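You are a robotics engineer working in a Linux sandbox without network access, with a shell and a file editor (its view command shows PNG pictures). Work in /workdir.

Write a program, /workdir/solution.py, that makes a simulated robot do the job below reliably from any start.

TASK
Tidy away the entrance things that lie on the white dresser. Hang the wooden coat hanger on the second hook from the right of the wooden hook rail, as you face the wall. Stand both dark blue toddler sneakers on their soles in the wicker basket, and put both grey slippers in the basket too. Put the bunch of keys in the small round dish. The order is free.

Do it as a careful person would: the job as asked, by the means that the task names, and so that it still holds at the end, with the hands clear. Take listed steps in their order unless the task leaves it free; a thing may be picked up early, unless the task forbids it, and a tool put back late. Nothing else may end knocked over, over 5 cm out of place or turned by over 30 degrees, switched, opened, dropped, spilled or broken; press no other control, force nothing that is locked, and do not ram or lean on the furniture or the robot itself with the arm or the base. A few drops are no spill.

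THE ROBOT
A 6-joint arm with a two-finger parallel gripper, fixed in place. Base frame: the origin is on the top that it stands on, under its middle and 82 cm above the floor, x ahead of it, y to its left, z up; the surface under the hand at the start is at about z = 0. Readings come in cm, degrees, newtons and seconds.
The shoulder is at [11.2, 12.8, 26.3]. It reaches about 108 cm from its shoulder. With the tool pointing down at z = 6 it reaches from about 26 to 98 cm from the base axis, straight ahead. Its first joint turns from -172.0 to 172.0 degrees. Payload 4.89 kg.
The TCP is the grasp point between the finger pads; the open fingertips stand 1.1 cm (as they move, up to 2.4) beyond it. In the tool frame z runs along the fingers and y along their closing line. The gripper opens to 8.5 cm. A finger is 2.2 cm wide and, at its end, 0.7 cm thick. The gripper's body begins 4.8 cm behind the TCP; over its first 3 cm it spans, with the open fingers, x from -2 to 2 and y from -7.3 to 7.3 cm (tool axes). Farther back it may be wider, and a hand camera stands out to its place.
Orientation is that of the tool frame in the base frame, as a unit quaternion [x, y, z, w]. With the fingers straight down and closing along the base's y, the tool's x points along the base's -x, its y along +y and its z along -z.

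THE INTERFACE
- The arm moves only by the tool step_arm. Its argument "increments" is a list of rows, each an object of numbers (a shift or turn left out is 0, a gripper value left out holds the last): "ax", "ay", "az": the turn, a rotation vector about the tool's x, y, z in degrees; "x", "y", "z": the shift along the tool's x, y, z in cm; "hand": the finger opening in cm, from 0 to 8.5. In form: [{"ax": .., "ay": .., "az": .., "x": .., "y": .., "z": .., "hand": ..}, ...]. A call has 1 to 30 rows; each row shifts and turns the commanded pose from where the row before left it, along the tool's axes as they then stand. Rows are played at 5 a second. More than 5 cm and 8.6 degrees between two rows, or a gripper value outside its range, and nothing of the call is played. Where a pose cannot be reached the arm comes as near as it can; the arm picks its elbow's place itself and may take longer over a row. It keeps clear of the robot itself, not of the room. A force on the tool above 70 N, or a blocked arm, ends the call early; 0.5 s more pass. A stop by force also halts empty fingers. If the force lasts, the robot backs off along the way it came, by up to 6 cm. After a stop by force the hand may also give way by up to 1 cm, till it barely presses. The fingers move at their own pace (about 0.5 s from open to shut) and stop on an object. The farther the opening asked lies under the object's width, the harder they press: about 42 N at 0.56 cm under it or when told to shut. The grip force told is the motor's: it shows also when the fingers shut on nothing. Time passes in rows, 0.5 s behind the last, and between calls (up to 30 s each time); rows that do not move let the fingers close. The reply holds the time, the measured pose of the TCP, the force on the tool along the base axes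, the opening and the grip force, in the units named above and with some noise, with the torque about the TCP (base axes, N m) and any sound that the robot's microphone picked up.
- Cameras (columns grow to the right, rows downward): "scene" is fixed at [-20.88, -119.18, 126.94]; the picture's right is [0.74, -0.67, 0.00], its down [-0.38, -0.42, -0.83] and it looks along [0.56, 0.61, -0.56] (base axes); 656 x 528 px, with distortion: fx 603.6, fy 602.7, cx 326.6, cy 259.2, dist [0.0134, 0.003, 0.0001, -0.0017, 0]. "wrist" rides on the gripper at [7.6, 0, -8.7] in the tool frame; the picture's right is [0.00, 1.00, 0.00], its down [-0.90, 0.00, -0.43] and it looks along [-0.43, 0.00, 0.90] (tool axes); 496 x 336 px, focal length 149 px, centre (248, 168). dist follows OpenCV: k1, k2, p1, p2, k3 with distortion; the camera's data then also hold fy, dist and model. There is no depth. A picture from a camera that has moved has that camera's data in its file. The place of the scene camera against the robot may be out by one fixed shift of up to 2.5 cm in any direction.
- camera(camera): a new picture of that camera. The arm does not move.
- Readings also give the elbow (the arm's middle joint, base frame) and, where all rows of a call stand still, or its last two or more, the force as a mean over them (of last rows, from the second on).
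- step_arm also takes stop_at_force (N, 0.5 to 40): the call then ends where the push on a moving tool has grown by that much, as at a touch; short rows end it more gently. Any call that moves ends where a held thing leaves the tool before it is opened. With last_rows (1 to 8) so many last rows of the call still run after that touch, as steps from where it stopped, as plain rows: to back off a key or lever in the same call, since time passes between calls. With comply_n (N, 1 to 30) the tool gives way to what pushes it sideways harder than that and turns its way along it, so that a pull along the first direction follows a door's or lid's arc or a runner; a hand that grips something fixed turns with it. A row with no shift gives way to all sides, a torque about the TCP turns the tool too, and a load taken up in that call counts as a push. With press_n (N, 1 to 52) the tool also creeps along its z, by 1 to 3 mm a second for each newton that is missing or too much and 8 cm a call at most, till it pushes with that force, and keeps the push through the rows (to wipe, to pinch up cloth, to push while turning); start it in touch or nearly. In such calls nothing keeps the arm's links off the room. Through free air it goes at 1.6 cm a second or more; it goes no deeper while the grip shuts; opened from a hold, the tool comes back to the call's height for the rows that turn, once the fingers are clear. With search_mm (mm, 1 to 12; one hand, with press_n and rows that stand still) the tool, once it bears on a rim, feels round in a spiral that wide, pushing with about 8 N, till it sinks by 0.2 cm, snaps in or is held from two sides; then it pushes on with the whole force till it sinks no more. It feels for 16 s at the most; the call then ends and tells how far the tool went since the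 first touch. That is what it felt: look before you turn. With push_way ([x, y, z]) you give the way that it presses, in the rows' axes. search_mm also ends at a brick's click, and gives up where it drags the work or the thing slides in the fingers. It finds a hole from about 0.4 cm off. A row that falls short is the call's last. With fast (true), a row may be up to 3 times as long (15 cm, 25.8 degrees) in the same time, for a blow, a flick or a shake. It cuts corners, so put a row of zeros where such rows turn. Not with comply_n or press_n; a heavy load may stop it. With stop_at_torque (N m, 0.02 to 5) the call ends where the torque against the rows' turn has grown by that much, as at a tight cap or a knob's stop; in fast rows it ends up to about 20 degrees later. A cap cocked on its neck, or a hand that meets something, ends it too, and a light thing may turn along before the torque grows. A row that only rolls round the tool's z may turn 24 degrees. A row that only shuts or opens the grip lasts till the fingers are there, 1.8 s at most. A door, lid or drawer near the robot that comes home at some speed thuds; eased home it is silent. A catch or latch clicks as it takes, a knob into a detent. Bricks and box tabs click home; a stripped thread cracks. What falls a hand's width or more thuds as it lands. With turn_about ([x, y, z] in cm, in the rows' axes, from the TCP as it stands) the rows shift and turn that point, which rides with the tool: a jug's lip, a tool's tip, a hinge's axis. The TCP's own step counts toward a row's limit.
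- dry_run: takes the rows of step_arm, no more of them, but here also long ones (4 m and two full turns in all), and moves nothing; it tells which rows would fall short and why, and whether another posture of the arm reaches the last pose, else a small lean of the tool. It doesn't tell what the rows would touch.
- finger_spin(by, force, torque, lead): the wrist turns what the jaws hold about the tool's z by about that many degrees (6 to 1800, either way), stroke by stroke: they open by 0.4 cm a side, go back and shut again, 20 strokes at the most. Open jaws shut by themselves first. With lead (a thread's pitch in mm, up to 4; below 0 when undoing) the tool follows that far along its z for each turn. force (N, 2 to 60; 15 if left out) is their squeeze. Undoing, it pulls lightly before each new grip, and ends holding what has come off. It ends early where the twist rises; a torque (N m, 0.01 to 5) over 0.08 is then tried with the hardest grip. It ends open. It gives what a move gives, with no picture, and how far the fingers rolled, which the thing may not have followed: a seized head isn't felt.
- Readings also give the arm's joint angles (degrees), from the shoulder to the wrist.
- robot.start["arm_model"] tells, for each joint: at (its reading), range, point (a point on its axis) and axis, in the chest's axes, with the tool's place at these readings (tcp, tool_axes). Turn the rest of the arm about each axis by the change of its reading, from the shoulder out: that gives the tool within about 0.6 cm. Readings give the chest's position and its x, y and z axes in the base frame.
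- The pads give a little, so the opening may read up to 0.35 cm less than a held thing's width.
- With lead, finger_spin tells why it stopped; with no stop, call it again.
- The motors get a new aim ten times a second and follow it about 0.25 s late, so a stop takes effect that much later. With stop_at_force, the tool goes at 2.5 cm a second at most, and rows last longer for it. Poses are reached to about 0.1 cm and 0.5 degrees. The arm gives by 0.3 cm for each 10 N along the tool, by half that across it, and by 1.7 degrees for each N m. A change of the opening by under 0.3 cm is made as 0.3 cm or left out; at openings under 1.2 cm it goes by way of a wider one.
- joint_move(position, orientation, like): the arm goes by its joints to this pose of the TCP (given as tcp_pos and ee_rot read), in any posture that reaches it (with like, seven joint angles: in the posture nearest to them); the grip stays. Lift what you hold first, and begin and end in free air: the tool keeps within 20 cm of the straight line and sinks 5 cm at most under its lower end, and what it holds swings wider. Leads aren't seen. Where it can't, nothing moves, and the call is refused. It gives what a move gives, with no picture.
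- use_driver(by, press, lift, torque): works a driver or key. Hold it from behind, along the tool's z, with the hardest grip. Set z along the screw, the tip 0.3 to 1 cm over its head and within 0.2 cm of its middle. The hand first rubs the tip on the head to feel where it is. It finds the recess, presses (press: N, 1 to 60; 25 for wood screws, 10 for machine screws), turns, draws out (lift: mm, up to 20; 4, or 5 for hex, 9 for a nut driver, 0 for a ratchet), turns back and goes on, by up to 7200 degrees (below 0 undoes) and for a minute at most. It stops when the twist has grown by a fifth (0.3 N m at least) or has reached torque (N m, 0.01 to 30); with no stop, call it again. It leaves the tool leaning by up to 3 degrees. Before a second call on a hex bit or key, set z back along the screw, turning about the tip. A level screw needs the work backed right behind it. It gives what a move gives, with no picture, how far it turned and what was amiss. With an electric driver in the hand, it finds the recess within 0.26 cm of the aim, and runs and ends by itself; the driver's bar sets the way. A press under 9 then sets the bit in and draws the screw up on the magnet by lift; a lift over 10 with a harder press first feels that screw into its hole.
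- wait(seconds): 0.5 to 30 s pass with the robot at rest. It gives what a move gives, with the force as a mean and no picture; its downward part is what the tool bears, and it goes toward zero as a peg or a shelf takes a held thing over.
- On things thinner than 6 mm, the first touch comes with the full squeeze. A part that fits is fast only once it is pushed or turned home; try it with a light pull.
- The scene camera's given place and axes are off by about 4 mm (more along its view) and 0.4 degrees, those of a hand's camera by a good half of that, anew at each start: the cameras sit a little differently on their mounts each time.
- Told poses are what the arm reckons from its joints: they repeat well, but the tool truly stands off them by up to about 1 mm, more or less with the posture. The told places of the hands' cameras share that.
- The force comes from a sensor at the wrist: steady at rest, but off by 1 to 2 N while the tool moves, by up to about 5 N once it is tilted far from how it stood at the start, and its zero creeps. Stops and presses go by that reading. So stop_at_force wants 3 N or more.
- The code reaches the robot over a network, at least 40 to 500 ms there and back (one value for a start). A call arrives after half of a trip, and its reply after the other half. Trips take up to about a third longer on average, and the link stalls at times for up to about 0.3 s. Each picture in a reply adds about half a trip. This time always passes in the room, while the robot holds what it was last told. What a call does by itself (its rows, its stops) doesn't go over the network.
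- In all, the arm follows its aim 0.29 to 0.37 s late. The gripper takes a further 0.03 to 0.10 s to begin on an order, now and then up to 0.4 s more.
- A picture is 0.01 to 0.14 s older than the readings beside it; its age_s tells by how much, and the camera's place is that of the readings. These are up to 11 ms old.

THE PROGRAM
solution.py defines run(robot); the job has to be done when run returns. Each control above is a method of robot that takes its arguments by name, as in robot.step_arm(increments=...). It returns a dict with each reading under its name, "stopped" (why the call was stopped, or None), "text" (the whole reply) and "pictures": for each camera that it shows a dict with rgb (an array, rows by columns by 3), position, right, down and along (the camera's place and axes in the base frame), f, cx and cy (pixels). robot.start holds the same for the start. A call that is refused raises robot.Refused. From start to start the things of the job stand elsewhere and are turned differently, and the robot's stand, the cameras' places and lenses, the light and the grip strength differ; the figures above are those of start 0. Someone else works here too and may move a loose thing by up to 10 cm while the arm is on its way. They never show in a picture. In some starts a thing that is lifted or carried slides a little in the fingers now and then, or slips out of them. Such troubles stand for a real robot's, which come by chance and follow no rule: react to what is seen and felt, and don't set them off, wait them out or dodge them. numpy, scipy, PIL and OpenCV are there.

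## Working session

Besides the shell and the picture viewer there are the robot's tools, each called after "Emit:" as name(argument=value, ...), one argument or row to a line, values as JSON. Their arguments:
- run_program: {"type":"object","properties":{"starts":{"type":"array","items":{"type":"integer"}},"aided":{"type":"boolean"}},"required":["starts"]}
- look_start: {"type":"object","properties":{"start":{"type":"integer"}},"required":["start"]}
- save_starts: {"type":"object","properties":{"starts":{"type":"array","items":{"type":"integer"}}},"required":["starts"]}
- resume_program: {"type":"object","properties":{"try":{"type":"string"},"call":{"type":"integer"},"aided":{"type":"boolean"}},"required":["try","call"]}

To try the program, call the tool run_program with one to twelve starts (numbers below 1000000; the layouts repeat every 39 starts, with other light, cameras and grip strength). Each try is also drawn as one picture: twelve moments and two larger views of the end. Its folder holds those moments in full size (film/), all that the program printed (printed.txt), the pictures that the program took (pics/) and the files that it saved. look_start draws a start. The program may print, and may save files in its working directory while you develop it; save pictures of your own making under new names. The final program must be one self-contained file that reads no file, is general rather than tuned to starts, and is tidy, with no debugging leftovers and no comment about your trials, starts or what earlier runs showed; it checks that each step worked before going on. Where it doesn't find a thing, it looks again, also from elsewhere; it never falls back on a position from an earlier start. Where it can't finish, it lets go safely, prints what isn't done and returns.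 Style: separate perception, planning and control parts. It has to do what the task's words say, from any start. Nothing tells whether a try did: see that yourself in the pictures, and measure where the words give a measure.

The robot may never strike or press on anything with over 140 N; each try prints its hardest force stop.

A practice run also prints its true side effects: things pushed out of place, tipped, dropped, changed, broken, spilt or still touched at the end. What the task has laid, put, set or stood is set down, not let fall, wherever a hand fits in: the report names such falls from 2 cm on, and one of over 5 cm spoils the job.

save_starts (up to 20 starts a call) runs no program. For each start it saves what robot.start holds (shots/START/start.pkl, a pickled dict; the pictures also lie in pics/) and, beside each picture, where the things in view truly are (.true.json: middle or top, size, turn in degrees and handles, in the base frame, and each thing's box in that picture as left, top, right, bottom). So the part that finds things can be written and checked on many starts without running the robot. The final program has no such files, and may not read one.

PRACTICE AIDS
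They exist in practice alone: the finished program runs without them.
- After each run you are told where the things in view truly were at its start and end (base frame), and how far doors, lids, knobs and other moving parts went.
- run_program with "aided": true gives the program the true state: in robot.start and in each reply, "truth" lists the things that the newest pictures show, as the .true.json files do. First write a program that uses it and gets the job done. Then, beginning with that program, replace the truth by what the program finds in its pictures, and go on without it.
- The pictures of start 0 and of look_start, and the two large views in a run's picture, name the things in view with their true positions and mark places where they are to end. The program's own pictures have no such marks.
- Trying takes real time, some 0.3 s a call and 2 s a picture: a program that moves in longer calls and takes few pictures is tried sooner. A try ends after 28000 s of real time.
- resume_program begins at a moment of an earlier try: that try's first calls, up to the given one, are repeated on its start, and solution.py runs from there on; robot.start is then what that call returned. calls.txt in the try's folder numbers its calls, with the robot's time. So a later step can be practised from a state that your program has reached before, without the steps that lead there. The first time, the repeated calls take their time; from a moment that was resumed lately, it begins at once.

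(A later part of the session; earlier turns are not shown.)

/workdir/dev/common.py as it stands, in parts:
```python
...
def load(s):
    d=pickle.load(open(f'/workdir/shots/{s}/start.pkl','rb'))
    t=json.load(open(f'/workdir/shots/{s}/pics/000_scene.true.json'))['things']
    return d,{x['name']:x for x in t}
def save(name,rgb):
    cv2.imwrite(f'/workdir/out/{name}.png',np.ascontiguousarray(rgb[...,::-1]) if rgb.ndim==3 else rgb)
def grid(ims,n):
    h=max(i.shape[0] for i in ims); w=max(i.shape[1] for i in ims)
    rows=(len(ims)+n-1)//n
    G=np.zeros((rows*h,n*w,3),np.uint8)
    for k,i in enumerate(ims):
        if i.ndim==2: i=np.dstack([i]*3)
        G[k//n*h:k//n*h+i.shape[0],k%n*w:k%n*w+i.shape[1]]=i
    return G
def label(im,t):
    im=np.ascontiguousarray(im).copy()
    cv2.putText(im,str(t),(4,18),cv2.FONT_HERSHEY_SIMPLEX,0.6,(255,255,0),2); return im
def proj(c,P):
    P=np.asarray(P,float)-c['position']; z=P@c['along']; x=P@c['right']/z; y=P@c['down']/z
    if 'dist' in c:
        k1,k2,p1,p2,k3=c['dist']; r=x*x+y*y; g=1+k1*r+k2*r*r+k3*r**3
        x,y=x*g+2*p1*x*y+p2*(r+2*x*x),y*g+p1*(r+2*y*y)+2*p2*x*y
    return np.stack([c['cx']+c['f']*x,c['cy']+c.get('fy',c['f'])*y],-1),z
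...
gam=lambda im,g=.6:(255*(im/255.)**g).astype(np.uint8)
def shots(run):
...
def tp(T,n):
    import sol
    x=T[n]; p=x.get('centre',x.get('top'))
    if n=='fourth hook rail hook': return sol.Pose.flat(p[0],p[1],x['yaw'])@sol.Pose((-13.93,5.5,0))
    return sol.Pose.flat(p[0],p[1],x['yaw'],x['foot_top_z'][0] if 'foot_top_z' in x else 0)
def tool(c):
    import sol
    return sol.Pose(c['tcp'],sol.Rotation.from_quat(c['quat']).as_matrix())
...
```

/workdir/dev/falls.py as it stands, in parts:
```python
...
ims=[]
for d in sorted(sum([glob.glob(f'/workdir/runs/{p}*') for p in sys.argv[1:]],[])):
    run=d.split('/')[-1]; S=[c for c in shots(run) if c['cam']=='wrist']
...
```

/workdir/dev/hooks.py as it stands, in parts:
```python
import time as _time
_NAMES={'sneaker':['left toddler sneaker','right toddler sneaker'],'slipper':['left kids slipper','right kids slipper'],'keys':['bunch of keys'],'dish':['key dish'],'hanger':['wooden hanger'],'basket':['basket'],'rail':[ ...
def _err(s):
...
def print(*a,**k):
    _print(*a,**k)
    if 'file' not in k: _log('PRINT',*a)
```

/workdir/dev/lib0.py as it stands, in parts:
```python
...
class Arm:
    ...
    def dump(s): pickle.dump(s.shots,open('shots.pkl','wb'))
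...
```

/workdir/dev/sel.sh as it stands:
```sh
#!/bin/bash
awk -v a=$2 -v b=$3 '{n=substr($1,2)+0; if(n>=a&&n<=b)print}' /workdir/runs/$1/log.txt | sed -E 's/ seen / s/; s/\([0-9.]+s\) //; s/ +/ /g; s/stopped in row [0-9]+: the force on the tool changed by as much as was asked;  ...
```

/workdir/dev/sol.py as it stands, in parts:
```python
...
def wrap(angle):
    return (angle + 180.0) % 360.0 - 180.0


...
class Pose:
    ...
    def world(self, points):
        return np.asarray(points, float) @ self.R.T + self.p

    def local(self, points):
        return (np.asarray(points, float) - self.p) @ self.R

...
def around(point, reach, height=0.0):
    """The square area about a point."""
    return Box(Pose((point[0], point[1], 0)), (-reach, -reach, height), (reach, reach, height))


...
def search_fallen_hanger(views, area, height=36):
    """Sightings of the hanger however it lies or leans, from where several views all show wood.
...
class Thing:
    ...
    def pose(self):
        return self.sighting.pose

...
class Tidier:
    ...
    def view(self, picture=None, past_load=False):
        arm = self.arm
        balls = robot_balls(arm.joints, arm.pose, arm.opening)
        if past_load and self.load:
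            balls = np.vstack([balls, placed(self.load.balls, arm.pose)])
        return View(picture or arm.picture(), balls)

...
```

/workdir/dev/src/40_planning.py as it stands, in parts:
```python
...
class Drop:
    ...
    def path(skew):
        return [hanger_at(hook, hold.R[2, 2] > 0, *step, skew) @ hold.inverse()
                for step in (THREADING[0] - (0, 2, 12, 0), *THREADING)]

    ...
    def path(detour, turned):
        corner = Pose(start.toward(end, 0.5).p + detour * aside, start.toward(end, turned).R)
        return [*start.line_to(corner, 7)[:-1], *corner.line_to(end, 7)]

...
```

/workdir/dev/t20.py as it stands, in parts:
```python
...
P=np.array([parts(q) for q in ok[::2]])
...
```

```bash
cd /workdir/dev; for s in 6 10; do echo == $s; ./sel.sh 023_start$s 95 400 'hanger|FALL|PRINT|STOP|heard' 'find_hanging|best<see|g<see|search_fallen|confirm' 170; done
```

```text
== 6
[95] STOP touch straight<move<set_down<stow_shoe [51. 41.8 5.1] [-0.6 -0.1 1.3] [ 30 38 0 102 136 89 -63]
[99] plan_hanger_grasp [88.6 46.7 2.7] q [ 21 73 42 135 87 172] tilt 20 open 6.3 reach_for<pick<hang_hanger
[101] refine hanger 0.55 s1.0 at [95.5 47.4 0. ] yaw -2 tilt 0 | err [ 0.4 -0. -0. ] 1 ttilt 0 bs<follow<reach_for<pick
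[101] search hanger 0.55 s1.0 at [95.5 47.4 0. ] yaw -2 tilt 0 | err [0.4 0. 0. ] 1 ttilt 0 bs<follow<reach_for<pick
[108] see_held_hanger hanger 0.44 s0.8 at [95.5 47.7 15.8] yaw 3 tilt 13 | err [-0. -0.2 0.6] 1 ttilt 2 see_load<pick<hang_hanger
[113] FALL [ 27.6 -32.1 30.6]
[113] PRINT Trouble: the hanger slipped out of the fingers.
[128] refine basket 0.58 s1.0 at [46.7 40. 0. ] yaw 0 tilt 0 | err [-0.3 0. -0. ] 0 ttilt None follow_basket<find_fallen_hanger<check_hanger<inspect
[128] refine hanger 0.31 s1.0 at [70. 29.7 0. ] yaw -0 tilt 0 | err [-2.6 -0.4 -0.1] 1 ttilt 2 bs<follow<find_fallen_hanger<check_hanger
[128] search hanger 0.44 s1.0 at [72. 29.8 0. ] yaw -1 tilt 0 | err [-0.6 -0.3 -0.1] 0 ttilt 2 bs<follow<find_fallen_hanger<check_hanger
[128] search hanger 0.22 s1.0 at [54.2 50.6 0.8] yaw 71 tilt 0 | err [-18.4 20.5 0.7] 72 ttilt 2 bs<follow<find_fallen_hanger<check_hanger
[134] measure_wall rail 1.00 s1.0 at [40.1 59.8 0. ] yaw -0 tilt 0 | err [ 0.1 -0.1 -0. ] -0 ttilt None measure_hook<hang_hanger
[134] plan_hanger_grasp [77.8 28.2 3.8] q [ 9 53 77 133 84 42] tilt 7 open 6.3 reach_for<pick<hang_hanger
[136] refine hanger 0.56 s1.0 at [72.2 30.1 1.3] yaw -1 tilt 7 | err [-0.4 -0.1 1.2] -0 ttilt 2 bs<follow<reach_for<pick
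[136] search hanger 0.58 s1.0 at [72.4 30.2 0. ] yaw -1 tilt 0 | err [-0.2 0.1 -0.1] -0 ttilt 2 bs<follow<reach_for<pick
[136] search hanger 0.27 s0.6 at [59.6 27.7 2.2] yaw -6 tilt 180 | err [-13. -2.4 0.7] -5 ttilt 2; 0.15@56,44 bs<follow<reach_for<pick
[136] plan_hanger_grasp [77.8 28.8 2.4] q [ 12 56 72 127 90 45] tilt 0 open 6.3 reach_for<pick<hang_hanger
[138] refine hanger 0.54 s1.0 at [72.5 30.2 0. ] yaw -2 tilt 0 | err [-0.1 0.1 -0.1] -1 ttilt 2 bs<follow<reach_for<pick
[138] search hanger 0.54 s1.0 at [72.6 30.2 1.4] yaw 178 tilt 180 | err [-0. 0.1 -0.1] 179 ttilt 2 bs<follow<reach_for<pick
[138] search hanger 0.30 s0.6 at [59.4 30.1 0.8] yaw 164 tilt 0 | err [-13.2 0. 0.7] 165 ttilt 2 bs<follow<reach_for<pick
[145] see_held_hanger hanger 0.54 s0.8 at [72.5 30.1 14.2] yaw -2 tilt 19 | err [-0.3 0.5 0.1] -2 ttilt 23 see_load<pick<hang_hanger
[151] FALL [ 20.3 -30.2 48.2]
[153] see_held_hanger hanger 0.41 s0.6 at [53.4 34.1 51. ] yaw 31 tilt 100 | err [ 0.2 -6.4 1. ] 79 ttilt 96 see_load<thread_hanger<hang_hanger
[155] see_held_hanger hanger 0.41 s0.6 at [54.1 42.7 60.7] yaw -4 tilt 63 | err [-3.1 -1.8 2.6] 69 ttilt 88 see_load<thread_hanger<hang_hanger
[158] STOP touch straight<move<thread_hanger<hang_hanger [59.8 43.1 62.7] [ 0.8 0.4 -2.2] [ 17 6 0 76 118 59 74]
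[161] heard: thud, thud, thud straight<move<withdraw<travel
[165] FALL [ 17.6 -25.9 67.3]
[165] PRINT Trouble: the hanger slipped out of the fingers.
[181] refine basket 0.45 s1.0 at [45.7 42.1 0. ] yaw 3 tilt 0 | err [ 0. -0.4 -0. ] -3 ttilt None follow_basket<find_fallen_hanger<check_hanger<inspect
[181] search basket 0.38 s1.0 at [37. 41.6 0. ] yaw 6 tilt 0 | err [-8.7 -0.9 0. ] -0 ttilt None follow_basket<find_fallen_hanger<check_hanger<inspect
[181] refine hanger 0.06 s1.0 at [56.3 36.3 0. ] yaw 0 tilt 0 | err [-24.5 -0.6 -0. ] 84 ttilt 0 bs<follow<find_fallen_hanger<check_hanger
[181] search hanger 0.49 s1.0 at [80.9 37. 0. ] yaw -84 tilt 0 | err [ 0.1 0.1 -0. ] 0 ttilt 0 bs<follow<find_fallen_hanger<check_hanger
[181] search hanger 0.18 s1.0 at [56.4 40.5 0.8] yaw 138 tilt 0 | err [-24.4 3.6 0.8] -138 ttilt 0 bs<follow<find_fallen_hanger<check_hanger
[187] measure_wall rail 1.00 s1.0 at [40.1 59.8 0. ] yaw 0 tilt 0 | err [ 0. -0.1 -0. ] 0 ttilt None measure_hook<hang_hanger
[187] plan_hanger_grasp [80.2 31.4 2.4] q [ 13 59 64 123 90 129] tilt 0 open 6.3 reach_for<pick<hang_hanger
[189] refine hanger 0.57 s1.0 at [81. 37.2 0. ] yaw -83 tilt 0 | err [ 0.2 0.3 -0. ] 1 ttilt 0 bs<follow<reach_for<pick
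[189] search hanger 0.57 s1.0 at [81. 37.2 0. ] yaw -83 tilt 0 | err [ 0.2 0.3 -0. ] 1 ttilt 0 bs<follow<reach_for<pick
[196] see_held_hanger hanger 0.53 s0.7 at [81.6 37.5 15.3] yaw -84 tilt 6 | err [ 0.5 0.4 -0.2] 0 ttilt 0 see_load<pick<hang_hanger
[198] see_held_hanger hanger 0.50 s0.7 at [54.1 39.1 50. ] yaw -4 tilt 68 | err [-0.2 0.7 0.1] 2 ttilt 63 see_load<thread_hanger<hang_hanger
[200] see_held_hanger hanger 0.52 s0.7 at [53.9 40.2 62.6] yaw -1 tilt 59 | err [-0.4 0.3 0.5] 2 ttilt 59 see_load<thread_hanger<hang_hanger
[207] STOP touch straight<move<thread_hanger<hang_hanger [60. 50.1 55.5] [-1.1 3.8 0.1] [ 14 18 0 89 152 23 75]
[214] PRINT Not done: keys.
== 10
[96] plan_hanger_grasp [100.3 -30.3 2.7] q [-27 83 20 123 85 167] tilt 20 open 6.3 reach_for<pick<hang_hanger
[98] refine hanger 0.60 s1.0 at [105.7 -33.4 0. ] yaw -45 tilt 0 | err [ 0.5 0.1 -0. ] 0 ttilt 0 bs<follow<reach_for<pick
[98] search hanger 0.60 s1.0 at [105.7 -33.4 0. ] yaw -45 tilt 0 | err [ 0.5 0.1 -0. ] 0 ttilt 0 bs<follow<reach_for<pick
[105] see_held_hanger hanger 0.43 s0.9 at [104.9 -32.7 13.3] yaw -45 tilt 23 | err [0.2 0.3 0. ] -1 ttilt 23 see_load<pick<hang_hanger
[111] FALL [ 17.6 -30.1 35.5]
[111] PRINT Trouble: the hanger slipped out of the fingers.
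[126] refine basket 0.53 s1.0 at [ 75.6 -11.8 0. ] yaw -45 tilt 0 | err [-0.1 0.2 -0. ] 0 ttilt None follow_basket<find_fallen_hanger<check_hanger<inspect
[126] search basket 0.38 s1.0 at [ 83.9 -11.7 0. ] yaw 47 tilt 0 | err [8.2 0.3 0. ] 92 ttilt None follow_basket<find_fallen_hanger<check_hanger<inspect
[126] refine hanger 0.17 s1.0 at [ 78.1 -25.5 0. ] yaw 7 tilt 0 | err [ -0.9 0.3 -12.1] -130 ttilt 18 bs<follow<find_fallen_hanger<check_hanger
[126] search hanger 0.40 s1.0 at [ 79.9 -22.5 1.4] yaw -44 tilt 180 | err [ 0.9 3.3 -12.1] 179 ttilt 18 bs<follow<find_fallen_hanger<check_hanger
[126] search hanger 0.41 s1.0 at [ 80.1 -23. 0.8] yaw 137 tilt 0 | err [ 1.1 2.8 -11.3] -0 ttilt 18 bs<follow<find_fallen_hanger<check_hanger
[132] measure_wall rail 1.00 s1.0 at [84.9 7.2 0. ] yaw -45 tilt 0 | err [ 0.1 0.3 -0. ] 0 ttilt None measure_hook<hang_hanger
[132] plan_hanger_grasp [ 89. -29.1 16.2] q [-27 52 67 144 95 -17] tilt 26 open 6.3 reach_for<pick<hang_hanger
[134] refine hanger 0.62 s0.6 at [ 79.1 -26.2 11.6] yaw 139 tilt 18 | err [-0.1 -0.2 -0.6] 2 ttilt 18 bs<follow<reach_for<pick
[134] search hanger 0.44 s0.6 at [ 76.8 -28.1 1.4] yaw -51 tilt 180 | err [ -2.2 -2.3 -12.1] 172 ttilt 18 bs<follow<reach_for<pick
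[134] search hanger 0.46 s0.6 at [ 78.2 -28.8 0.8] yaw 131 tilt 0 | err [ -0.8 -3. -11.3] -6 ttilt 18 bs<follow<reach_for<pick
[141] see_held_hanger hanger 0.58 s0.4 at [ 78.2 -26.1 20.4] yaw 141 tilt 16 | err [-0.8 -0.6 -1.5] 2 ttilt 17 see_load<pick<hang_hanger
[146] FALL [ 24.2 -50.8 30.8]
[146] PRINT Trouble: the hanger slipped out of the fingers.
[161] refine basket 0.62 s1.0 at [ 75.7 -11.8 0. ] yaw -45 tilt 0 | err [ 0. 0.2 -0. ] 0 ttilt None follow_basket<find_fallen_hanger<check_hanger<inspect
[161] refine hanger 0.08 s1.0 at [ 65.6 -46.5 0. ] yaw -2 tilt 0 | err [ -0.1 -11.5 -5.1] -68 ttilt 40 bs<follow<find_fallen_hanger<check_hanger
[161] search hanger 0.38 s1.0 at [ 66.8 -33.3 0. ] yaw 61 tilt 0 | err [ 1.1 1.7 -5.1] -5 ttilt 40; 0.38@82,-14 bs<follow<find_fallen_hanger<check_hanger
[161] search hanger 0.39 s1.0 at [ 81. -15. 2.2] yaw 72 tilt 180 | err [15.3 20. -4.3] 6 ttilt 40 bs<follow<find_fallen_hanger<check_hanger
[167] measure_wall rail 1.00 s1.0 at [84.9 7.2 0. ] yaw -45 tilt 0 | err [ 0.1 0.3 -0. ] 0 ttilt None measure_hook<hang_hanger
[167] plan_hanger_grasp [ 68.3 -31. 9.3] q [-42 57 114 236 78 30] tilt 65 open 6.3 reach_for<pick<hang_hanger
[169] refine hanger 0.07 s1.0 at [ 73.2 -26.2 1.6] yaw 54 tilt 82 | err [ 6.9 9.2 -4.1] -12 ttilt 40 bs<follow<reach_for<pick
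[169] search hanger 0.24 s0.6 at [ 77.2 -13.2 1.4] yaw -71 tilt 180 | err [11.5 21.8 -5.1] -137 ttilt 40; 0.20@61,-11 bs<follow<reach_for<pick
[169] search hanger 0.22 s0.2 at [66.6 -8.2 0.8] yaw -169 tilt 0 | err [ 0.9 26.8 -4.3] 125 ttilt 40 bs<follow<reach_for<pick
[171] refine hanger 0.27 s1.0 at [ 73.1 -26.1 1.5] yaw 53 tilt 82 | err [ 6.9 9.4 -4.2] -13 ttilt 40 bs<follow<find<reach_for
[171] search hanger 0.35 s1.0 at [ 64.9 -35.3 0. ] yaw 56 tilt 0 | err [-0.8 -0.3 -5.1] -10 ttilt 40 bs<follow<find<reach_for
[171] search hanger 0.33 s0.6 at [ 70.8 -16.2 0.8] yaw 106 tilt 0 | err [ 5.1 18.8 -4.3] 40 ttilt 40 bs<follow<find<reach_for
[173] refine hanger 0.18 s1.0 at [ 73.1 -26.1 1.5] yaw 53 tilt 82 | err [ 6.9 9.4 -4.2] -13 ttilt 40 bs<follow<find<reach_for
[173] search hanger 0.29 s1.0 at [ 75. -30.4 1.4] yaw -173 tilt 180 | err [ 9.3 4.6 -5.1] 121 ttilt 40 bs<follow<find<reach_for
[173] search hanger 0.34 s0.2 at [77.8 -5.2 0.8] yaw -167 tilt 0 | err [12.1 29.8 -4.3] 127 ttilt 40 bs<follow<find<reach_for
[175] refine hanger 0.19 s1.0 at [ 73.1 -26.1 1.5] yaw 53 tilt 82 | err [ 6.9 9.3 -4.2] -13 ttilt 40 bs<follow<find<reach_for
[175] search hanger 0.28 s0.4 at [75.8 -5.9 0. ] yaw -88 tilt 0 | err [10.1 29.1 -5.1] -154 ttilt 40; 0.23@66,-36 bs<follow<find<reach_for
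[175] search hanger 0.31 s0.2 at [82.1 -2.3 0.8] yaw -168 tilt 0 | err [16.4 32.7 -4.3] 126 ttilt 40 bs<follow<find<reach_for
[175] plan_hanger_grasp [ 68.2 -31.4 9.1] q [-51 42 108 170 53 -72] tilt 42 open 6.3 reach_for<pick<hang_hanger
[177] refine hanger 0.59 s1.0 at [ 65.5 -35.3 5.8] yaw -113 tilt 138 | err [ 0.3 -0.1 -0.5] -179 ttilt 40 bs<follow<reach_for<pick
[177] search hanger 0.46 s1.0 at [ 69.5 -34.2 1.4] yaw -127 tilt 180 | err [ 3.8 0.8 -5.1] 167 ttilt 40 bs<follow<reach_for<pick
[177] search hanger 0.34 s1.0 at [ 77.2 -28.7 2.2] yaw -159 tilt 180 | err [11.5 6.3 -4.3] 135 ttilt 40 bs<follow<reach_for<pick
[184] see_held_hanger hanger 0.45 s0.6 at [ 64.3 -34.8 21.4] yaw -120 tilt 144 | err [-0.6 -0.3 -0.6] 176 ttilt 40 see_load<pick<hang_hanger
[186] heard: thud along<travel<thread_hanger<hang_hanger
[189] FALL [ 17.9 -34. 32.3]
[189] PRINT Trouble: the hanger slipped out of the fingers.
[204] refine basket 0.49 s1.0 at [ 75.7 -11.9 0. ] yaw -45 tilt 0 | err [-0. 0.1 -0. ] 0 ttilt None follow_basket<find_fallen_hanger<check_hanger<inspect
[204] search basket 0.33 s1.0 at [72.8 -0.6 0. ] yaw 44 tilt 0 | err [-2.9 11.4 -0. ] 89 ttilt None follow_basket<find_fallen_hanger<check_hanger<inspect
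[204] refine hanger 0.08 s1.0 at [ 75.5 -28. 0. ] yaw -10 tilt 0 | err [ -1.9 2.6 -14.3] -36 ttilt 73 bs<follow<find_fallen_hanger<check_hanger
[204] search hanger 0.23 s1.0 at [ 79.8 -23.5 0. ] yaw 161 tilt 0 | err [ 2.4 7.1 -14.3] 135 ttilt 73; 0.20@80,0 bs<follow<find_fallen_hanger<check_hanger
[204] search hanger 0.23 s1.0 at [ 79.6 -25.2 2.2] yaw 73 tilt 180 | err [ 2.2 5.4 -13.5] 47 ttilt 73 bs<follow<find_fallen_hanger<check_hanger
[210] measure_wall rail 1.00 s1.0 at [84.9 7.2 0. ] yaw -45 tilt 0 | err [ 0.1 0.3 -0. ] 0 ttilt None measure_hook<hang_hanger
[210] plan_hanger_grasp None reach_for<pick<hang_hanger
[210] PRINT Trouble: no way to take the hanger.
[225] refine basket 0.47 s1.0 at [ 75.6 -11.8 0. ] yaw -45 tilt 0 | err [-0.1 0.2 -0. ] 0 ttilt None follow_basket<find_fallen_hanger<check_hanger<inspect
[225] search basket 0.37 s1.0 at [75.6 -3.7 0. ] yaw 47 tilt 0 | err [-0.1 8.3 -0. ] 92 ttilt None follow_basket<find_fallen_hanger<check_hanger<inspect
[225] refine hanger 0.17 s1.0 at [ 77.9 -30.3 0. ] yaw 14 tilt 0 | err [ 0.5 0.3 -14.3] -12 ttilt 73 bs<follow<find_fallen_hanger<check_hanger
[225] search hanger 0.30 s1.0 at [ 88.7 -18.7 0. ] yaw -111 tilt 0 | err [ 11.3 11.9 -14.3] -137 ttilt 73 bs<follow<find_fallen_hanger<check_hanger
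[225] search hanger 0.23 s1.0 at [ 79. -26.1 2.2] yaw 72 tilt 180 | err [ 1.6 4.5 -13.5] 46 ttilt 73 bs<follow<find_fallen_hanger<check_hanger
[231] measure_wall rail 1.00 s1.0 at [84.9 7.3 0. ] yaw -45 tilt 0 | err [ 0.1 0.3 -0. ] 0 ttilt None measure_hook<hang_hanger
[231] plan_hanger_grasp [ 70.2 -34.1 8.8] q [-41 58 109 231 82 29] tilt 64 open 6.3 reach_for<pick<hang_hanger
[233] refine hanger 0.10 s1.0 at [ 76.5 -30.1 -1.1] yaw 44 tilt 88 | err [-0.6 5.3 -9.6] 26 ttilt 46 bs<follow<reach_for<pick
[233] search hanger 0.22 s0.2 at [ 62.5 -12.9 0. ] yaw -121 tilt 0 | err [-14.2 22. -7.9] -139 ttilt 46; 0.21@81,-15 bs<follow<reach_for<pick
[233] search hanger 0.26 s0.5 at [ 75.5 -11.9 2.2] yaw -57 tilt 180 | err [-1.2 23. -7.1] -75 ttilt 46 bs<follow<reach_for<pick
[235] refine hanger 0.26 s1.0 at [ 77.4 -31. -1. ] yaw 45 tilt 86 | err [ 0.3 4.4 -9.5] 27 ttilt 46 bs<follow<find<reach_for
[235] search hanger 0.32 s1.0 at [ 78. -35.3 1.4] yaw -171 tilt 180 | err [ 1.3 -0.4 -7.9] 171 ttilt 46 bs<follow<find<reach_for
[235] search hanger 0.32 s0.4 at [84. -6.9 2.2] yaw -35 tilt 180 | err [ 7.3 28. -7.1] -53 ttilt 46; 0.29@70,-17 bs<follow<find<reach_for
[237] refine hanger 0.11 s1.0 at [ 76.7 -30.4 -0.9] yaw 46 tilt 87 | err [-0.5 5. -9.5] 28 ttilt 46 bs<follow<find<reach_for
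[237] search hanger 0.22 s1.0 at [ 97.5 -13.1 0. ] yaw 21 tilt 0 | err [20.8 21.8 -7.9] 3 ttilt 46; 0.21@79,-33 bs<follow<find<reach_for
[237] search hanger 0.30 s0.4 at [ 78.3 -10. 0.8] yaw 157 tilt 0 | err [ 1.6 24.9 -7.1] 139 ttilt 46 bs<follow<find<reach_for
[239] refine hanger 0.13 s1.0 at [ 76.6 -30.1 -0.9] yaw 45 tilt 86 | err [-0.6 5.3 -9.5] 27 ttilt 46 bs<follow<find<reach_for
[239] search hanger 0.21 s1.0 at [ 98.8 -11.5 0. ] yaw 20 tilt 0 | err [22.1 23.4 -7.9] 2 ttilt 46; 0.18@77,-34 bs<follow<find<reach_for
[239] search hanger 0.24 s0.5 at [85.1 -8.3 2.2] yaw 84 tilt 180 | err [ 8.4 26.6 -7.1] 66 ttilt 46 bs<follow<find<reach_for
[239] plan_hanger_grasp None reach_for<pick<hang_hanger
[239] PRINT Trouble: no way to take the hanger.
[254] refine basket 0.51 s1.0 at [ 75.6 -11.8 0. ] yaw -45 tilt 0 | err [-0.1 0.2 -0. ] 0 ttilt None follow_basket<find_fallen_hanger<check_hanger<inspect
[254] search basket 0.40 s1.0 at [ 83.9 -11.8 0. ] yaw 46 tilt 0 | err [ 8.2 0.2 -0. ] 91 ttilt None follow_basket<find_fallen_hanger<check_hanger<inspect
[254] refine hanger 0.23 s1.0 at [ 76.8 -34.3 0. ] yaw 11 tilt 0 | err [ 0.1 0.6 -7.9] -7 ttilt 46 bs<follow<find_fallen_hanger<check_hanger
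[254] search hanger 0.26 s1.0 at [ 79.1 -32.7 1.4] yaw -168 tilt 180 | err [ 2.4 2.2 -7.9] 174 ttilt 46 bs<follow<find_fallen_hanger<check_hanger
[254] search hanger 0.20 s1.0 at [79.7 -4. 0.8] yaw -105 tilt 0 | err [ 3. 30.9 -7.1] -123 ttilt 46 bs<follow<find_fallen_hanger<check_hanger
[260] measure_wall rail 1.00 s1.0 at [84.9 7.2 0. ] yaw -45 tilt 0 | err [ 0.1 0.3 -0. ] 0 ttilt None measure_hook<hang_hanger
[260] plan_hanger_grasp None reach_for<pick<hang_hanger
[260] PRINT Trouble: no way to take the hanger.
[275] refine basket 0.60 s1.0 at [ 75.8 -11.8 0. ] yaw -44 tilt 0 | err [ 0.1 0.2 -0. ] 1 ttilt None follow_basket<find_fallen_hanger<check_hanger<inspect
[275] refine hanger 0.14 s1.0 at [ 72.5 -38.3 0. ] yaw 9 tilt 0 | err [-4.2 -3.4 -7.9] -9 ttilt 46 bs<follow<find_fallen_hanger<check_hanger
[275] search hanger 0.24 s1.0 at [ 79.8 -31.9 1.4] yaw -168 tilt 180 | err [ 3.1 3. -7.9] 174 ttilt 46 bs<follow<find_fallen_hanger<check_hanger
[275] search hanger 0.22 s1.0 at [ 87. -11.9 2.2] yaw -11 tilt 180 | err [10.3 23. -7.1] -29 ttilt 46 bs<follow<find_fallen_hanger<check_hanger
[275] PRINT Not done: hanger, keys.
```

```bash
cd /workdir/dev; cat > t36.py <<'E'
import sys,glob,pickle,time
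from common import *
from sol import *
G=[]
for d in sorted(sum([glob.glob(f'/workdir/runs/{p}*') for p in sys.argv[1:]],[])):
    run=d.split('/')[-1]; S=[c for c in shots(run) if c['cam']=='wrist']; T={}; grp=[]; last=None
    for c in S:
        T.update(c['T'])
        if 'look<find_fallen' in c['tag']:
            grp.append(c)
            if len(grp)==4:
                h=T['wooden hanger']
                if last is None or np.abs(np.subtract(h['centre'],last)).max()>.5:
                    for g in grp: g.pop('truth',None)
                    G.append(dict(run=run,views=grp,h=h,wall=tp(T,'fourth hook rail hook'),basket=tp(T,'basket')))
                last=h['centre']; grp=[]
pickle.dump(G,open('fallen.pkl','wb'))
ims=[]
for g in G:
    c=g['views'][2]; uv,_=proj(c,g['h']['centre']); x,y=np.clip(uv,(110,90),(386,246)).astype(int)
    ims.append(label(cv2.resize(gam(c['rgb'],.8)[y-90:y+90,x-110:x+110],None,fx=1.8,fy=1.8),'%s %d t%d z%.0f'%(g['run'][1:3]+g['run'][9:],c['call'],g['h']['tilt'],g['h']['centre'][2])))
save('a',grid(ims,5))
E
python3 t36.py 023
```

```text
(no output)
```

View /workdir/out/a.png

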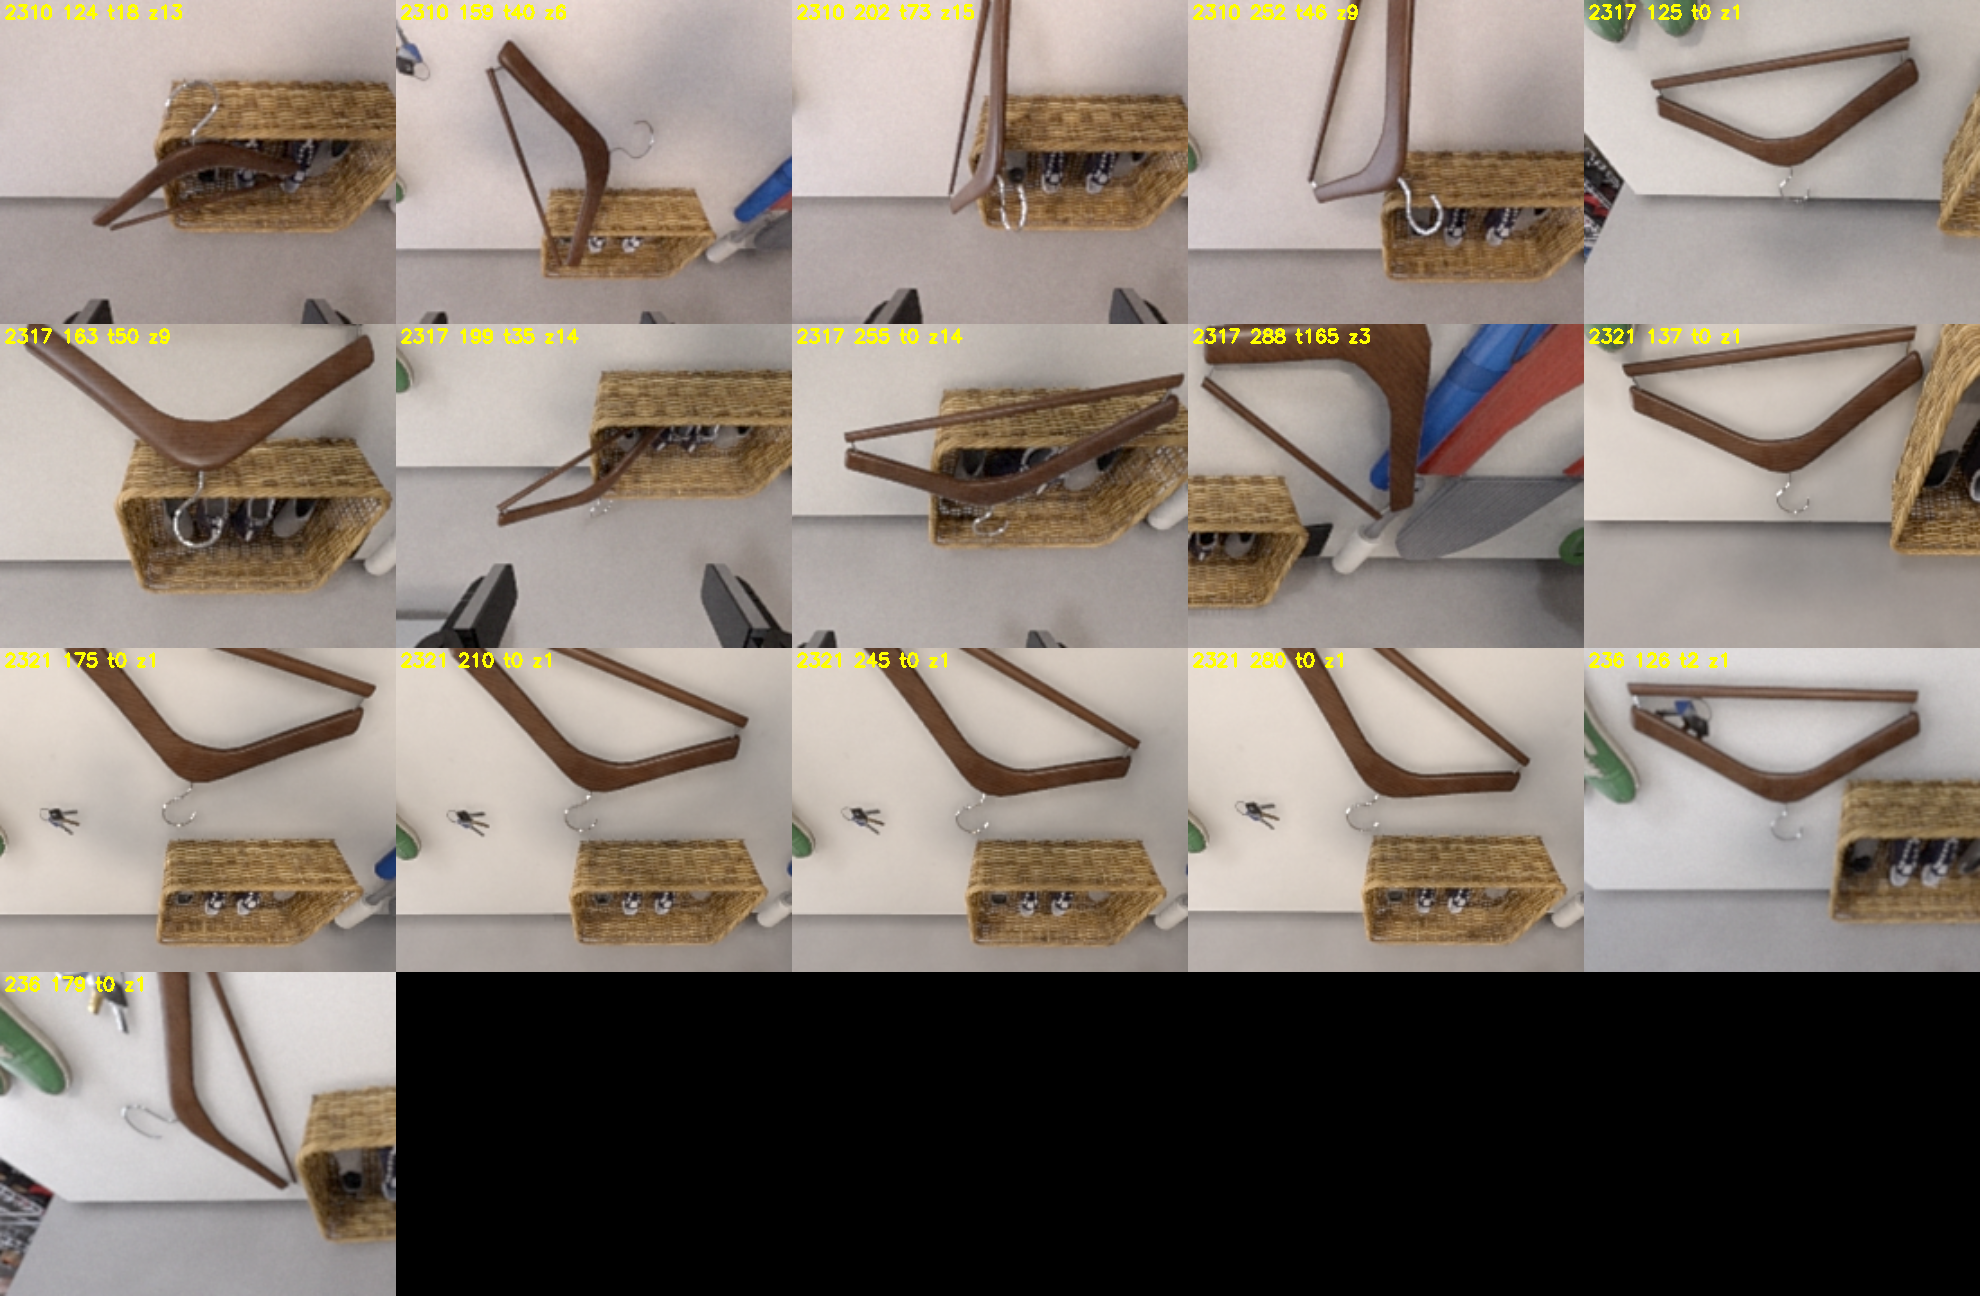

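```bash
cd /workdir/dev; cat > t37.py <<'E'
import sys,pickle,time
from common import *
from sol import *
import sol
from multiprocessing import Pool
G=pickle.load(open('fallen.pkl','rb'))
def job(i):
    g=G[i]; V=[view(c) for c in g['views']]; h=g['h']
    t0=time.time(); F=sorted(search_fallen_hanger(V,around(np.add(h['centre'],(6,-5,0)),36)),key=lambda s:-s.score)
    def e(s):
        err=np.linalg.norm(s.pose.world((0,0,.7))-h['centre'])
        return '%.2f e%.1f y%d t%d'%(s.score,err,wrap(s.pose.yaw-h['yaw']),s.pose.tilt-h['tilt'])
    return '%s %d t%d z%d | %s %.1fs'%(g['run'],g['views'][2]['call'],h['tilt'],h['centre'][2],' | '.join(map(e,F[:3])),time.time()-t0)
if __name__=='__main__':
    with Pool(2) as P: print('\n'.join(P.map(job,range(len(G)))))
E
export OMP_NUM_THREADS=1 OPENBLAS_NUM_THREADS=1; python3 t37.py; ./sel.sh 023_start21 130 200 'PRINT|see_held|plan_|FALL|STOP' '^$' 150; ./sel.sh 023_start17 90 300 'PRINT|see_held|plan_|FALL|STOP|heard|refine basket' '^$' 150
```

```text
023_start10 124 t18 z12 | 0.57 e1.0 y0 t2 | 0.57 e1.6 y0 t0 | 0.56 e1.9 y-179 t143 4.6s
023_start10 159 t40 z5 | 0.54 e16.9 y161 t40 | 0.54 e17.0 y-18 t59 | 0.53 e17.8 y-21 t60 3.7s
023_start10 202 t73 z15 | 0.53 e15.5 y-165 t16 | 0.53 e15.7 y15 t18 | 0.53 e13.5 y14 t17 4.0s
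023_start10 252 t46 z8 | 0.48 e9.4 y-154 t39 | 0.47 e11.5 y25 t48 | 0.47 e10.8 y23 t48 4.4s
023_start17 125 t0 z0 | 0.59 e0.7 y0 t2 | 0.58 e0.8 y-179 t176 | 0.53 e1.8 y0 t9 4.2s
023_start17 163 t50 z9 | 0.49 e1.0 y0 t-4 | 0.49 e1.1 y0 t-4 | 0.48 e0.9 y-179 t84 4.2s
023_start17 199 t35 z14 | 0.57 e1.5 y-61 t106 | 0.57 e1.5 y118 t3 | 0.54 e0.4 y179 t109 4.0s
023_start17 255 t0 z13 | 0.59 e0.3 y0 t3 | 0.58 e0.3 y0 t2 | 0.58 e0.3 y179 t176 4.0s
023_start17 288 t165 z2 | 0.57 e0.1 y0 t0 | 0.57 e0.3 y-179 t-148 | 0.55 e1.3 y0 t8 5.1s
023_start21 137 t0 z0 | 0.57 e1.1 y179 t177 | 0.56 e1.2 y0 t0 | 0.55 e0.2 y0 t7 4.4s
023_start21 175 t0 z0 | 0.54 e0.8 y0 t2 | 0.54 e0.3 y0 t6 | 0.53 e0.4 y179 t172 4.3s
023_start21 210 t0 z0 | 0.55 e1.0 y0 t2 | 0.54 e0.3 y0 t4 | 0.54 e0.3 y179 t175 4.5s
023_start21 245 t0 z0 | 0.55 e0.4 y0 t4 | 0.54 e0.3 y179 t175 | 0.53 e0.8 y179 t178 4.7s
023_start21 280 t0 z0 | 0.58 e1.3 y179 t177 | 0.56 e0.3 y0 t4 | 0.55 e0.3 y179 t174 4.6s
023_start6 126 t2 z0 | 0.47 e1.1 y0 t1 | 0.47 e1.2 y0 t1 | 0.47 e1.2 y179 t174 4.7s
023_start6 179 t0 z0 | 0.50 e1.0 y0 t3 | 0.50 e0.3 y0 t2 | 0.49 e0.7 y0 t1 2.7s
[145] plan_hanger_grasp [ 89.7 -24.4 4.5] q [-30 71 36 100 74 155] tilt 17 open 6.3 reach_for<pick<hang_hanger
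[148] plan_hanger_grasp [ 90. -23.8 2.7] q [-26 62 66 147 84 162] tilt 20 open 6.3 reach_for<pick<hang_hanger
[157] see_held_hanger hanger 0.53 s0.9 at [ 93.7 -25.7 11.4] yaw -46 tilt 43 | err [0.3 0.2 0.1] 1 ttilt 44 see_load<pick<hang_hanger
[162] FALL [ 27.4 -43.1 40.4]
[162] PRINT Trouble: the hanger slipped out of the fingers.
[183] plan_hanger_grasp [ 61.7 -37. 2.4] q [-45 45 94 139 90 44] tilt 0 open 6.3 reach_for<pick<hang_hanger
[192] see_held_hanger hanger 0.59 s0.8 at [ 61. -31.3 13.9] yaw -63 tilt 21 | err [0.3 0.7 0.1] -2 ttilt 23 see_load<pick<hang_hanger
[192] PRINT Trouble: the hanger sits too crookedly in the fingers.
[194] STOP touch straight<move<put_back<recover [ 62.1 -36.9 2.5] [-0.1 0.1 1. ] [-45 45 0 94 139 90 44]
[92] STOP touch straight<move<set_down<stow_shoe [60.8 43.4 4.8] [ 0.3 -0.2 0.9] [ 27 45 0 88 134 90 115]
[96] refine basket 0.69 s0.8 at [57.1 44.7 0. ] yaw 0 tilt 0 | err [ 0.1 -0.3 -0. ] 0 ttilt None follow_basket<look_into_basket<check_shoe<inspect
[96] plan_hanger_grasp [89.4 50.1 2.6] q [ 22 81 23 120 86 165] tilt 16 open 6.3 reach_for<pick<hang_hanger
[98] plan_hanger_grasp [89.8 49.1 2.6] q [ 21 81 24 120 86 164] tilt 16 open 6.3 reach_for<pick<hang_hanger
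[107] see_held_hanger hanger 0.47 s0.9 at [95.2 51.1 10.1] yaw 0 tilt 40 | err [-0.3 -0.1 -0.3] 2 ttilt 43 see_load<pick<hang_hanger
[107] PRINT Trouble: the hanger has sagged in the fingers.
[109] STOP touch straight<move<put_back<recover [89.8 49.2 2.6] [0.9 0.7 1. ] [ 21 81 0 24 120 85 164]
[127] refine basket 0.58 s0.6 at [56.4 46.1 0. ] yaw 0 tilt 0 | err [-0.6 1.1 -0. ] 0 ttilt None follow_basket<find_fallen_hanger<check_hanger<inspect
[133] plan_hanger_grasp [91. 50.7 2.7] q [ 22 83 20 123 85 167] tilt 20 open 6.3 reach_for<pick<hang_hanger
[145] see_held_hanger hanger 0.45 s0.9 at [94.4 50.1 8.2] yaw -2 tilt 41 | err [-0.3 0.2 -0.2] 1 ttilt 42 see_load<pick<hang_hanger
[147] heard: thud along<travel<thread_hanger<hang_hanger
[150] FALL [ 14.6 -28.7 46. ]
[150] PRINT Trouble: the hanger slipped out of the fingers.
[165] refine basket 0.52 s1.0 at [56.8 44.8 0. ] yaw -1 tilt 0 | err [-0.2 -0.2 -0. ] -1 ttilt None follow_basket<find_fallen_hanger<check_hanger<insp
[171] plan_hanger_grasp [70.6 27.7 7.6] q [ -3 45 98 142 44 31] tilt 46 open 6.3 reach_for<pick<hang_hanger
[180] see_held_hanger hanger 0.57 s0.6 at [63.9 30. 23.6] yaw 2 tilt 52 | err [0.1 0.5 0.3] 3 ttilt 51 see_load<pick<hang_hanger
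[186] FALL [ 22.1 -35.2 39.5]
[186] PRINT Trouble: the hanger slipped out of the fingers.
[201] refine basket 0.46 s1.0 at [56.9 44.8 0. ] yaw 0 tilt 0 | err [-0.1 -0.2 -0. ] 0 ttilt None follow_basket<find_fallen_hanger<check_hanger<inspec
[207] plan_hanger_grasp None reach_for<pick<hang_hanger
[207] PRINT Trouble: no way to take the hanger.
[222] refine basket 0.47 s1.0 at [56.6 45.4 0. ] yaw -0 tilt 0 | err [-0.4 0.4 -0. ] -0 ttilt None follow_basket<find_fallen_hanger<check_hanger<inspe
[228] plan_hanger_grasp [80.8 46.3 20. ] q [ 27 50 70 153 103 51] tilt 35 open 6.3 reach_for<pick<hang_hanger
[237] see_held_hanger hanger 0.61 s0.3 at [74.5 49.9 25.9] yaw 2 tilt 33 | err [-0.1 0.6 -0.3] -2 ttilt 34 see_load<pick<hang_hanger
[239] heard: thud along<travel<thread_hanger<hang_hanger
[242] FALL [ 24.8 -27.6 32.9]
[242] PRINT Trouble: the hanger slipped out of the fingers.
[257] refine basket 0.50 s1.0 at [56.8 45.3 0. ] yaw 2 tilt 0 | err [-0.2 0.3 -0. ] 2 ttilt None follow_basket<find_fallen_hanger<check_hanger<inspect
[263] plan_hanger_grasp [57.5 34.3 14.7] q [ 21 26 109 145 89 159] tilt 10 open 6.3 reach_for<pick<hang_hanger
[272] see_held_hanger hanger 0.61 s0.6 at [67.3 39.7 14.5] yaw 11 tilt 6 | err [ 0.5 0.5 -1. ] 1 ttilt 5 see_load<pick<hang_hanger
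[275] STOP stopped in row 19: the held thing left the tool; the commanded pose is now the measured on along<travel<thread_hanger<hang_hanger [56.7 38.
[275] heard: thud along<travel<thread_hanger<hang_hanger
[275] PRINT Trouble: the hanger slipped out of the fingers.
[290] refine basket 0.29 s1.0 at [56.8 48.3 0. ] yaw 0 tilt 0 | err [-0.2 -4.2 -0. ] 0 ttilt None follow_basket<find_fallen_hanger<check_hanger<inspec
[290] PRINT Not done: hanger, keys.
```

```bash
cd /workdir/dev; ./sel.sh 023_start21 90 400 'PRINT|see_held_h|plan_hanger|FALL' '^$' 130 | sed 's/see_load<.*//; s/reach_for.*//'; python3 - <<'E'
import sys; sys.path.insert(0,'/workdir/dev')
from common import *
for run in ('023_start21','023_start6','023_start17'):
  for c in shots(run):
    if c['cam']=='wrist' and 'pick<hang' in c['tag'] and 'reach_for' not in c['tag'] and 'wooden hanger' in c['T']:
        t=tool(c); h=c['T']['wooden hanger']; print(run[-2:],c['call'],'w%.2f'%c['width'],'z%.2f'%t.p[2],t.local(h['centre']).round(1),h['tilt'],end=' | ' if c['width']>5 else '\n')
E
```

```text
[112] plan_hanger_grasp [ 93. -23.2 2.7] q [-25 66 58 143 86 170] tilt 20 open 6.3 
[121] see_held_hanger hanger 0.50 s0.9 at [ 96.6 -25.9 11.5] yaw -49 tilt 44 | err [0.4 0.2 0. ] 1 ttilt 45 
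[121] PRINT Trouble: the hanger has sagged in the fingers.
[145] plan_hanger_grasp [ 89.7 -24.4 4.5] q [-30 71 36 100 74 155] tilt 17 open 6.3 
[148] plan_hanger_grasp [ 90. -23.8 2.7] q [-26 62 66 147 84 162] tilt 20 open 6.3 
[157] see_held_hanger hanger 0.53 s0.9 at [ 93.7 -25.7 11.4] yaw -46 tilt 43 | err [0.3 0.2 0.1] 1 ttilt 44 
[162] FALL [ 27.4 -43.1 40.4]
[162] PRINT Trouble: the hanger slipped out of the fingers.
[183] plan_hanger_grasp [ 61.7 -37. 2.4] q [-45 45 94 139 90 44] tilt 0 open 6.3 
[192] see_held_hanger hanger 0.59 s0.8 at [ 61. -31.3 13.9] yaw -63 tilt 21 | err [0.3 0.7 0.1] -2 ttilt 23 
[192] PRINT Trouble: the hanger sits too crookedly in the fingers.
[218] plan_hanger_grasp [ 62. -36.5 2.4] q [-45 45 95 140 90 49] tilt 0 open 6.3 
[227] see_held_hanger hanger 0.62 s0.8 at [ 61.5 -30.8 13.7] yaw -69 tilt 24 | err [0.3 0.6 0.1] -3 ttilt 27 
[227] PRINT Trouble: the hanger sits too crookedly in the fingers.
[253] plan_hanger_grasp [ 62.1 -35.9 2.4] q [-44 45 95 140 90 56] tilt 0 open 6.3 
[262] see_held_hanger hanger 0.62 s0.9 at [ 62.4 -30.4 13.6] yaw -73 tilt 27 | err [0.3 0.5 0.3] -1 ttilt 29 
[262] PRINT Trouble: the hanger sits too crookedly in the fingers.
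[288] plan_hanger_grasp [ 62.5 -35.4 2.4] q [-44 45 95 140 90 62] tilt 0 open 6.3 
[297] see_held_hanger hanger 0.56 s0.9 at [ 62.7 -30.6 12.4] yaw -78 tilt 31 | err [ 0.3 0. -0.8] -1 ttilt 32 
[297] PRINT Trouble: the hanger sits too crookedly in the fingers.
[317] PRINT Not done: hanger, keys.
21 118 w6.32 z2.65 [4.4 1.7 3.7] 0 | 21 121 w3.24 z18.51 [1.4 1.7 7.5] 45
21 154 w6.32 z2.62 [4.7 1.8 3.8] 0 | 21 157 w3.41 z18.33 [1.8 1.8 7.6] 44
21 189 w6.28 z2.48 [ 5.  -2.2  1.8] 0 | 21 192 w3.76 z18.01 [ 5.3 -1.5  3.6] 23
21 224 w6.28 z2.45 [ 5.  -2.2  1.8] 0 | 21 227 w3.80 z18.06 [ 5.1 -1.4  3.9] 27
21 259 w6.32 z2.43 [ 4.9 -2.2  1.7] 0 | 21 262 w3.80 z18.00 [ 5.  -1.3  4. ] 29
21 294 w6.32 z2.39 [ 5.1 -1.7  1.7] 0 | 21 297 w3.83 z17.91 [ 4.9 -1.3  4.1] 32
t6 105 w6.32 z2.59 [4.8 1.7 3.7] 0 | t6 108 w3.43 z18.40 [4.9 1.6 4.5] 2
t6 142 w6.27 z2.36 [ 5.2 -1.6  1.6] 2 | t6 145 w3.88 z17.85 [ 5.  -1.8  3.1] 23
t6 193 w6.27 z2.32 [ 4.9 -1.9  1.6] 0 | t6 196 w4.05 z17.76 [ 5.  -1.7  1.7] 0
17 104 w6.29 z2.47 [7.4 2.1 3.9] 0 | 17 107 w3.36 z17.83 [4.  2.1 8.3] 43
17 140 w6.29 z2.59 [5.2 1.8 3.8] 0 | 17 145 w3.36 z15.37 [2.2 2.  7.6] 42
17 177 w6.31 z7.90 [ 6.6 -2.3 -0. ] 50 | 17 180 w3.36 z22.44 [ 6.5 -2.1  0. ] 51
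17 234 w6.29 z20.22 [ 9.5 -2.3  0.6] 35 | 17 237 w3.29 z32.34 [ 9.5 -2.2  0.6] 34
17 269 w6.31 z14.77 [9.2 1.9 3. ] 0 | 17 272 w3.31 z18.35 [9.  1.9 4. ] 5
```

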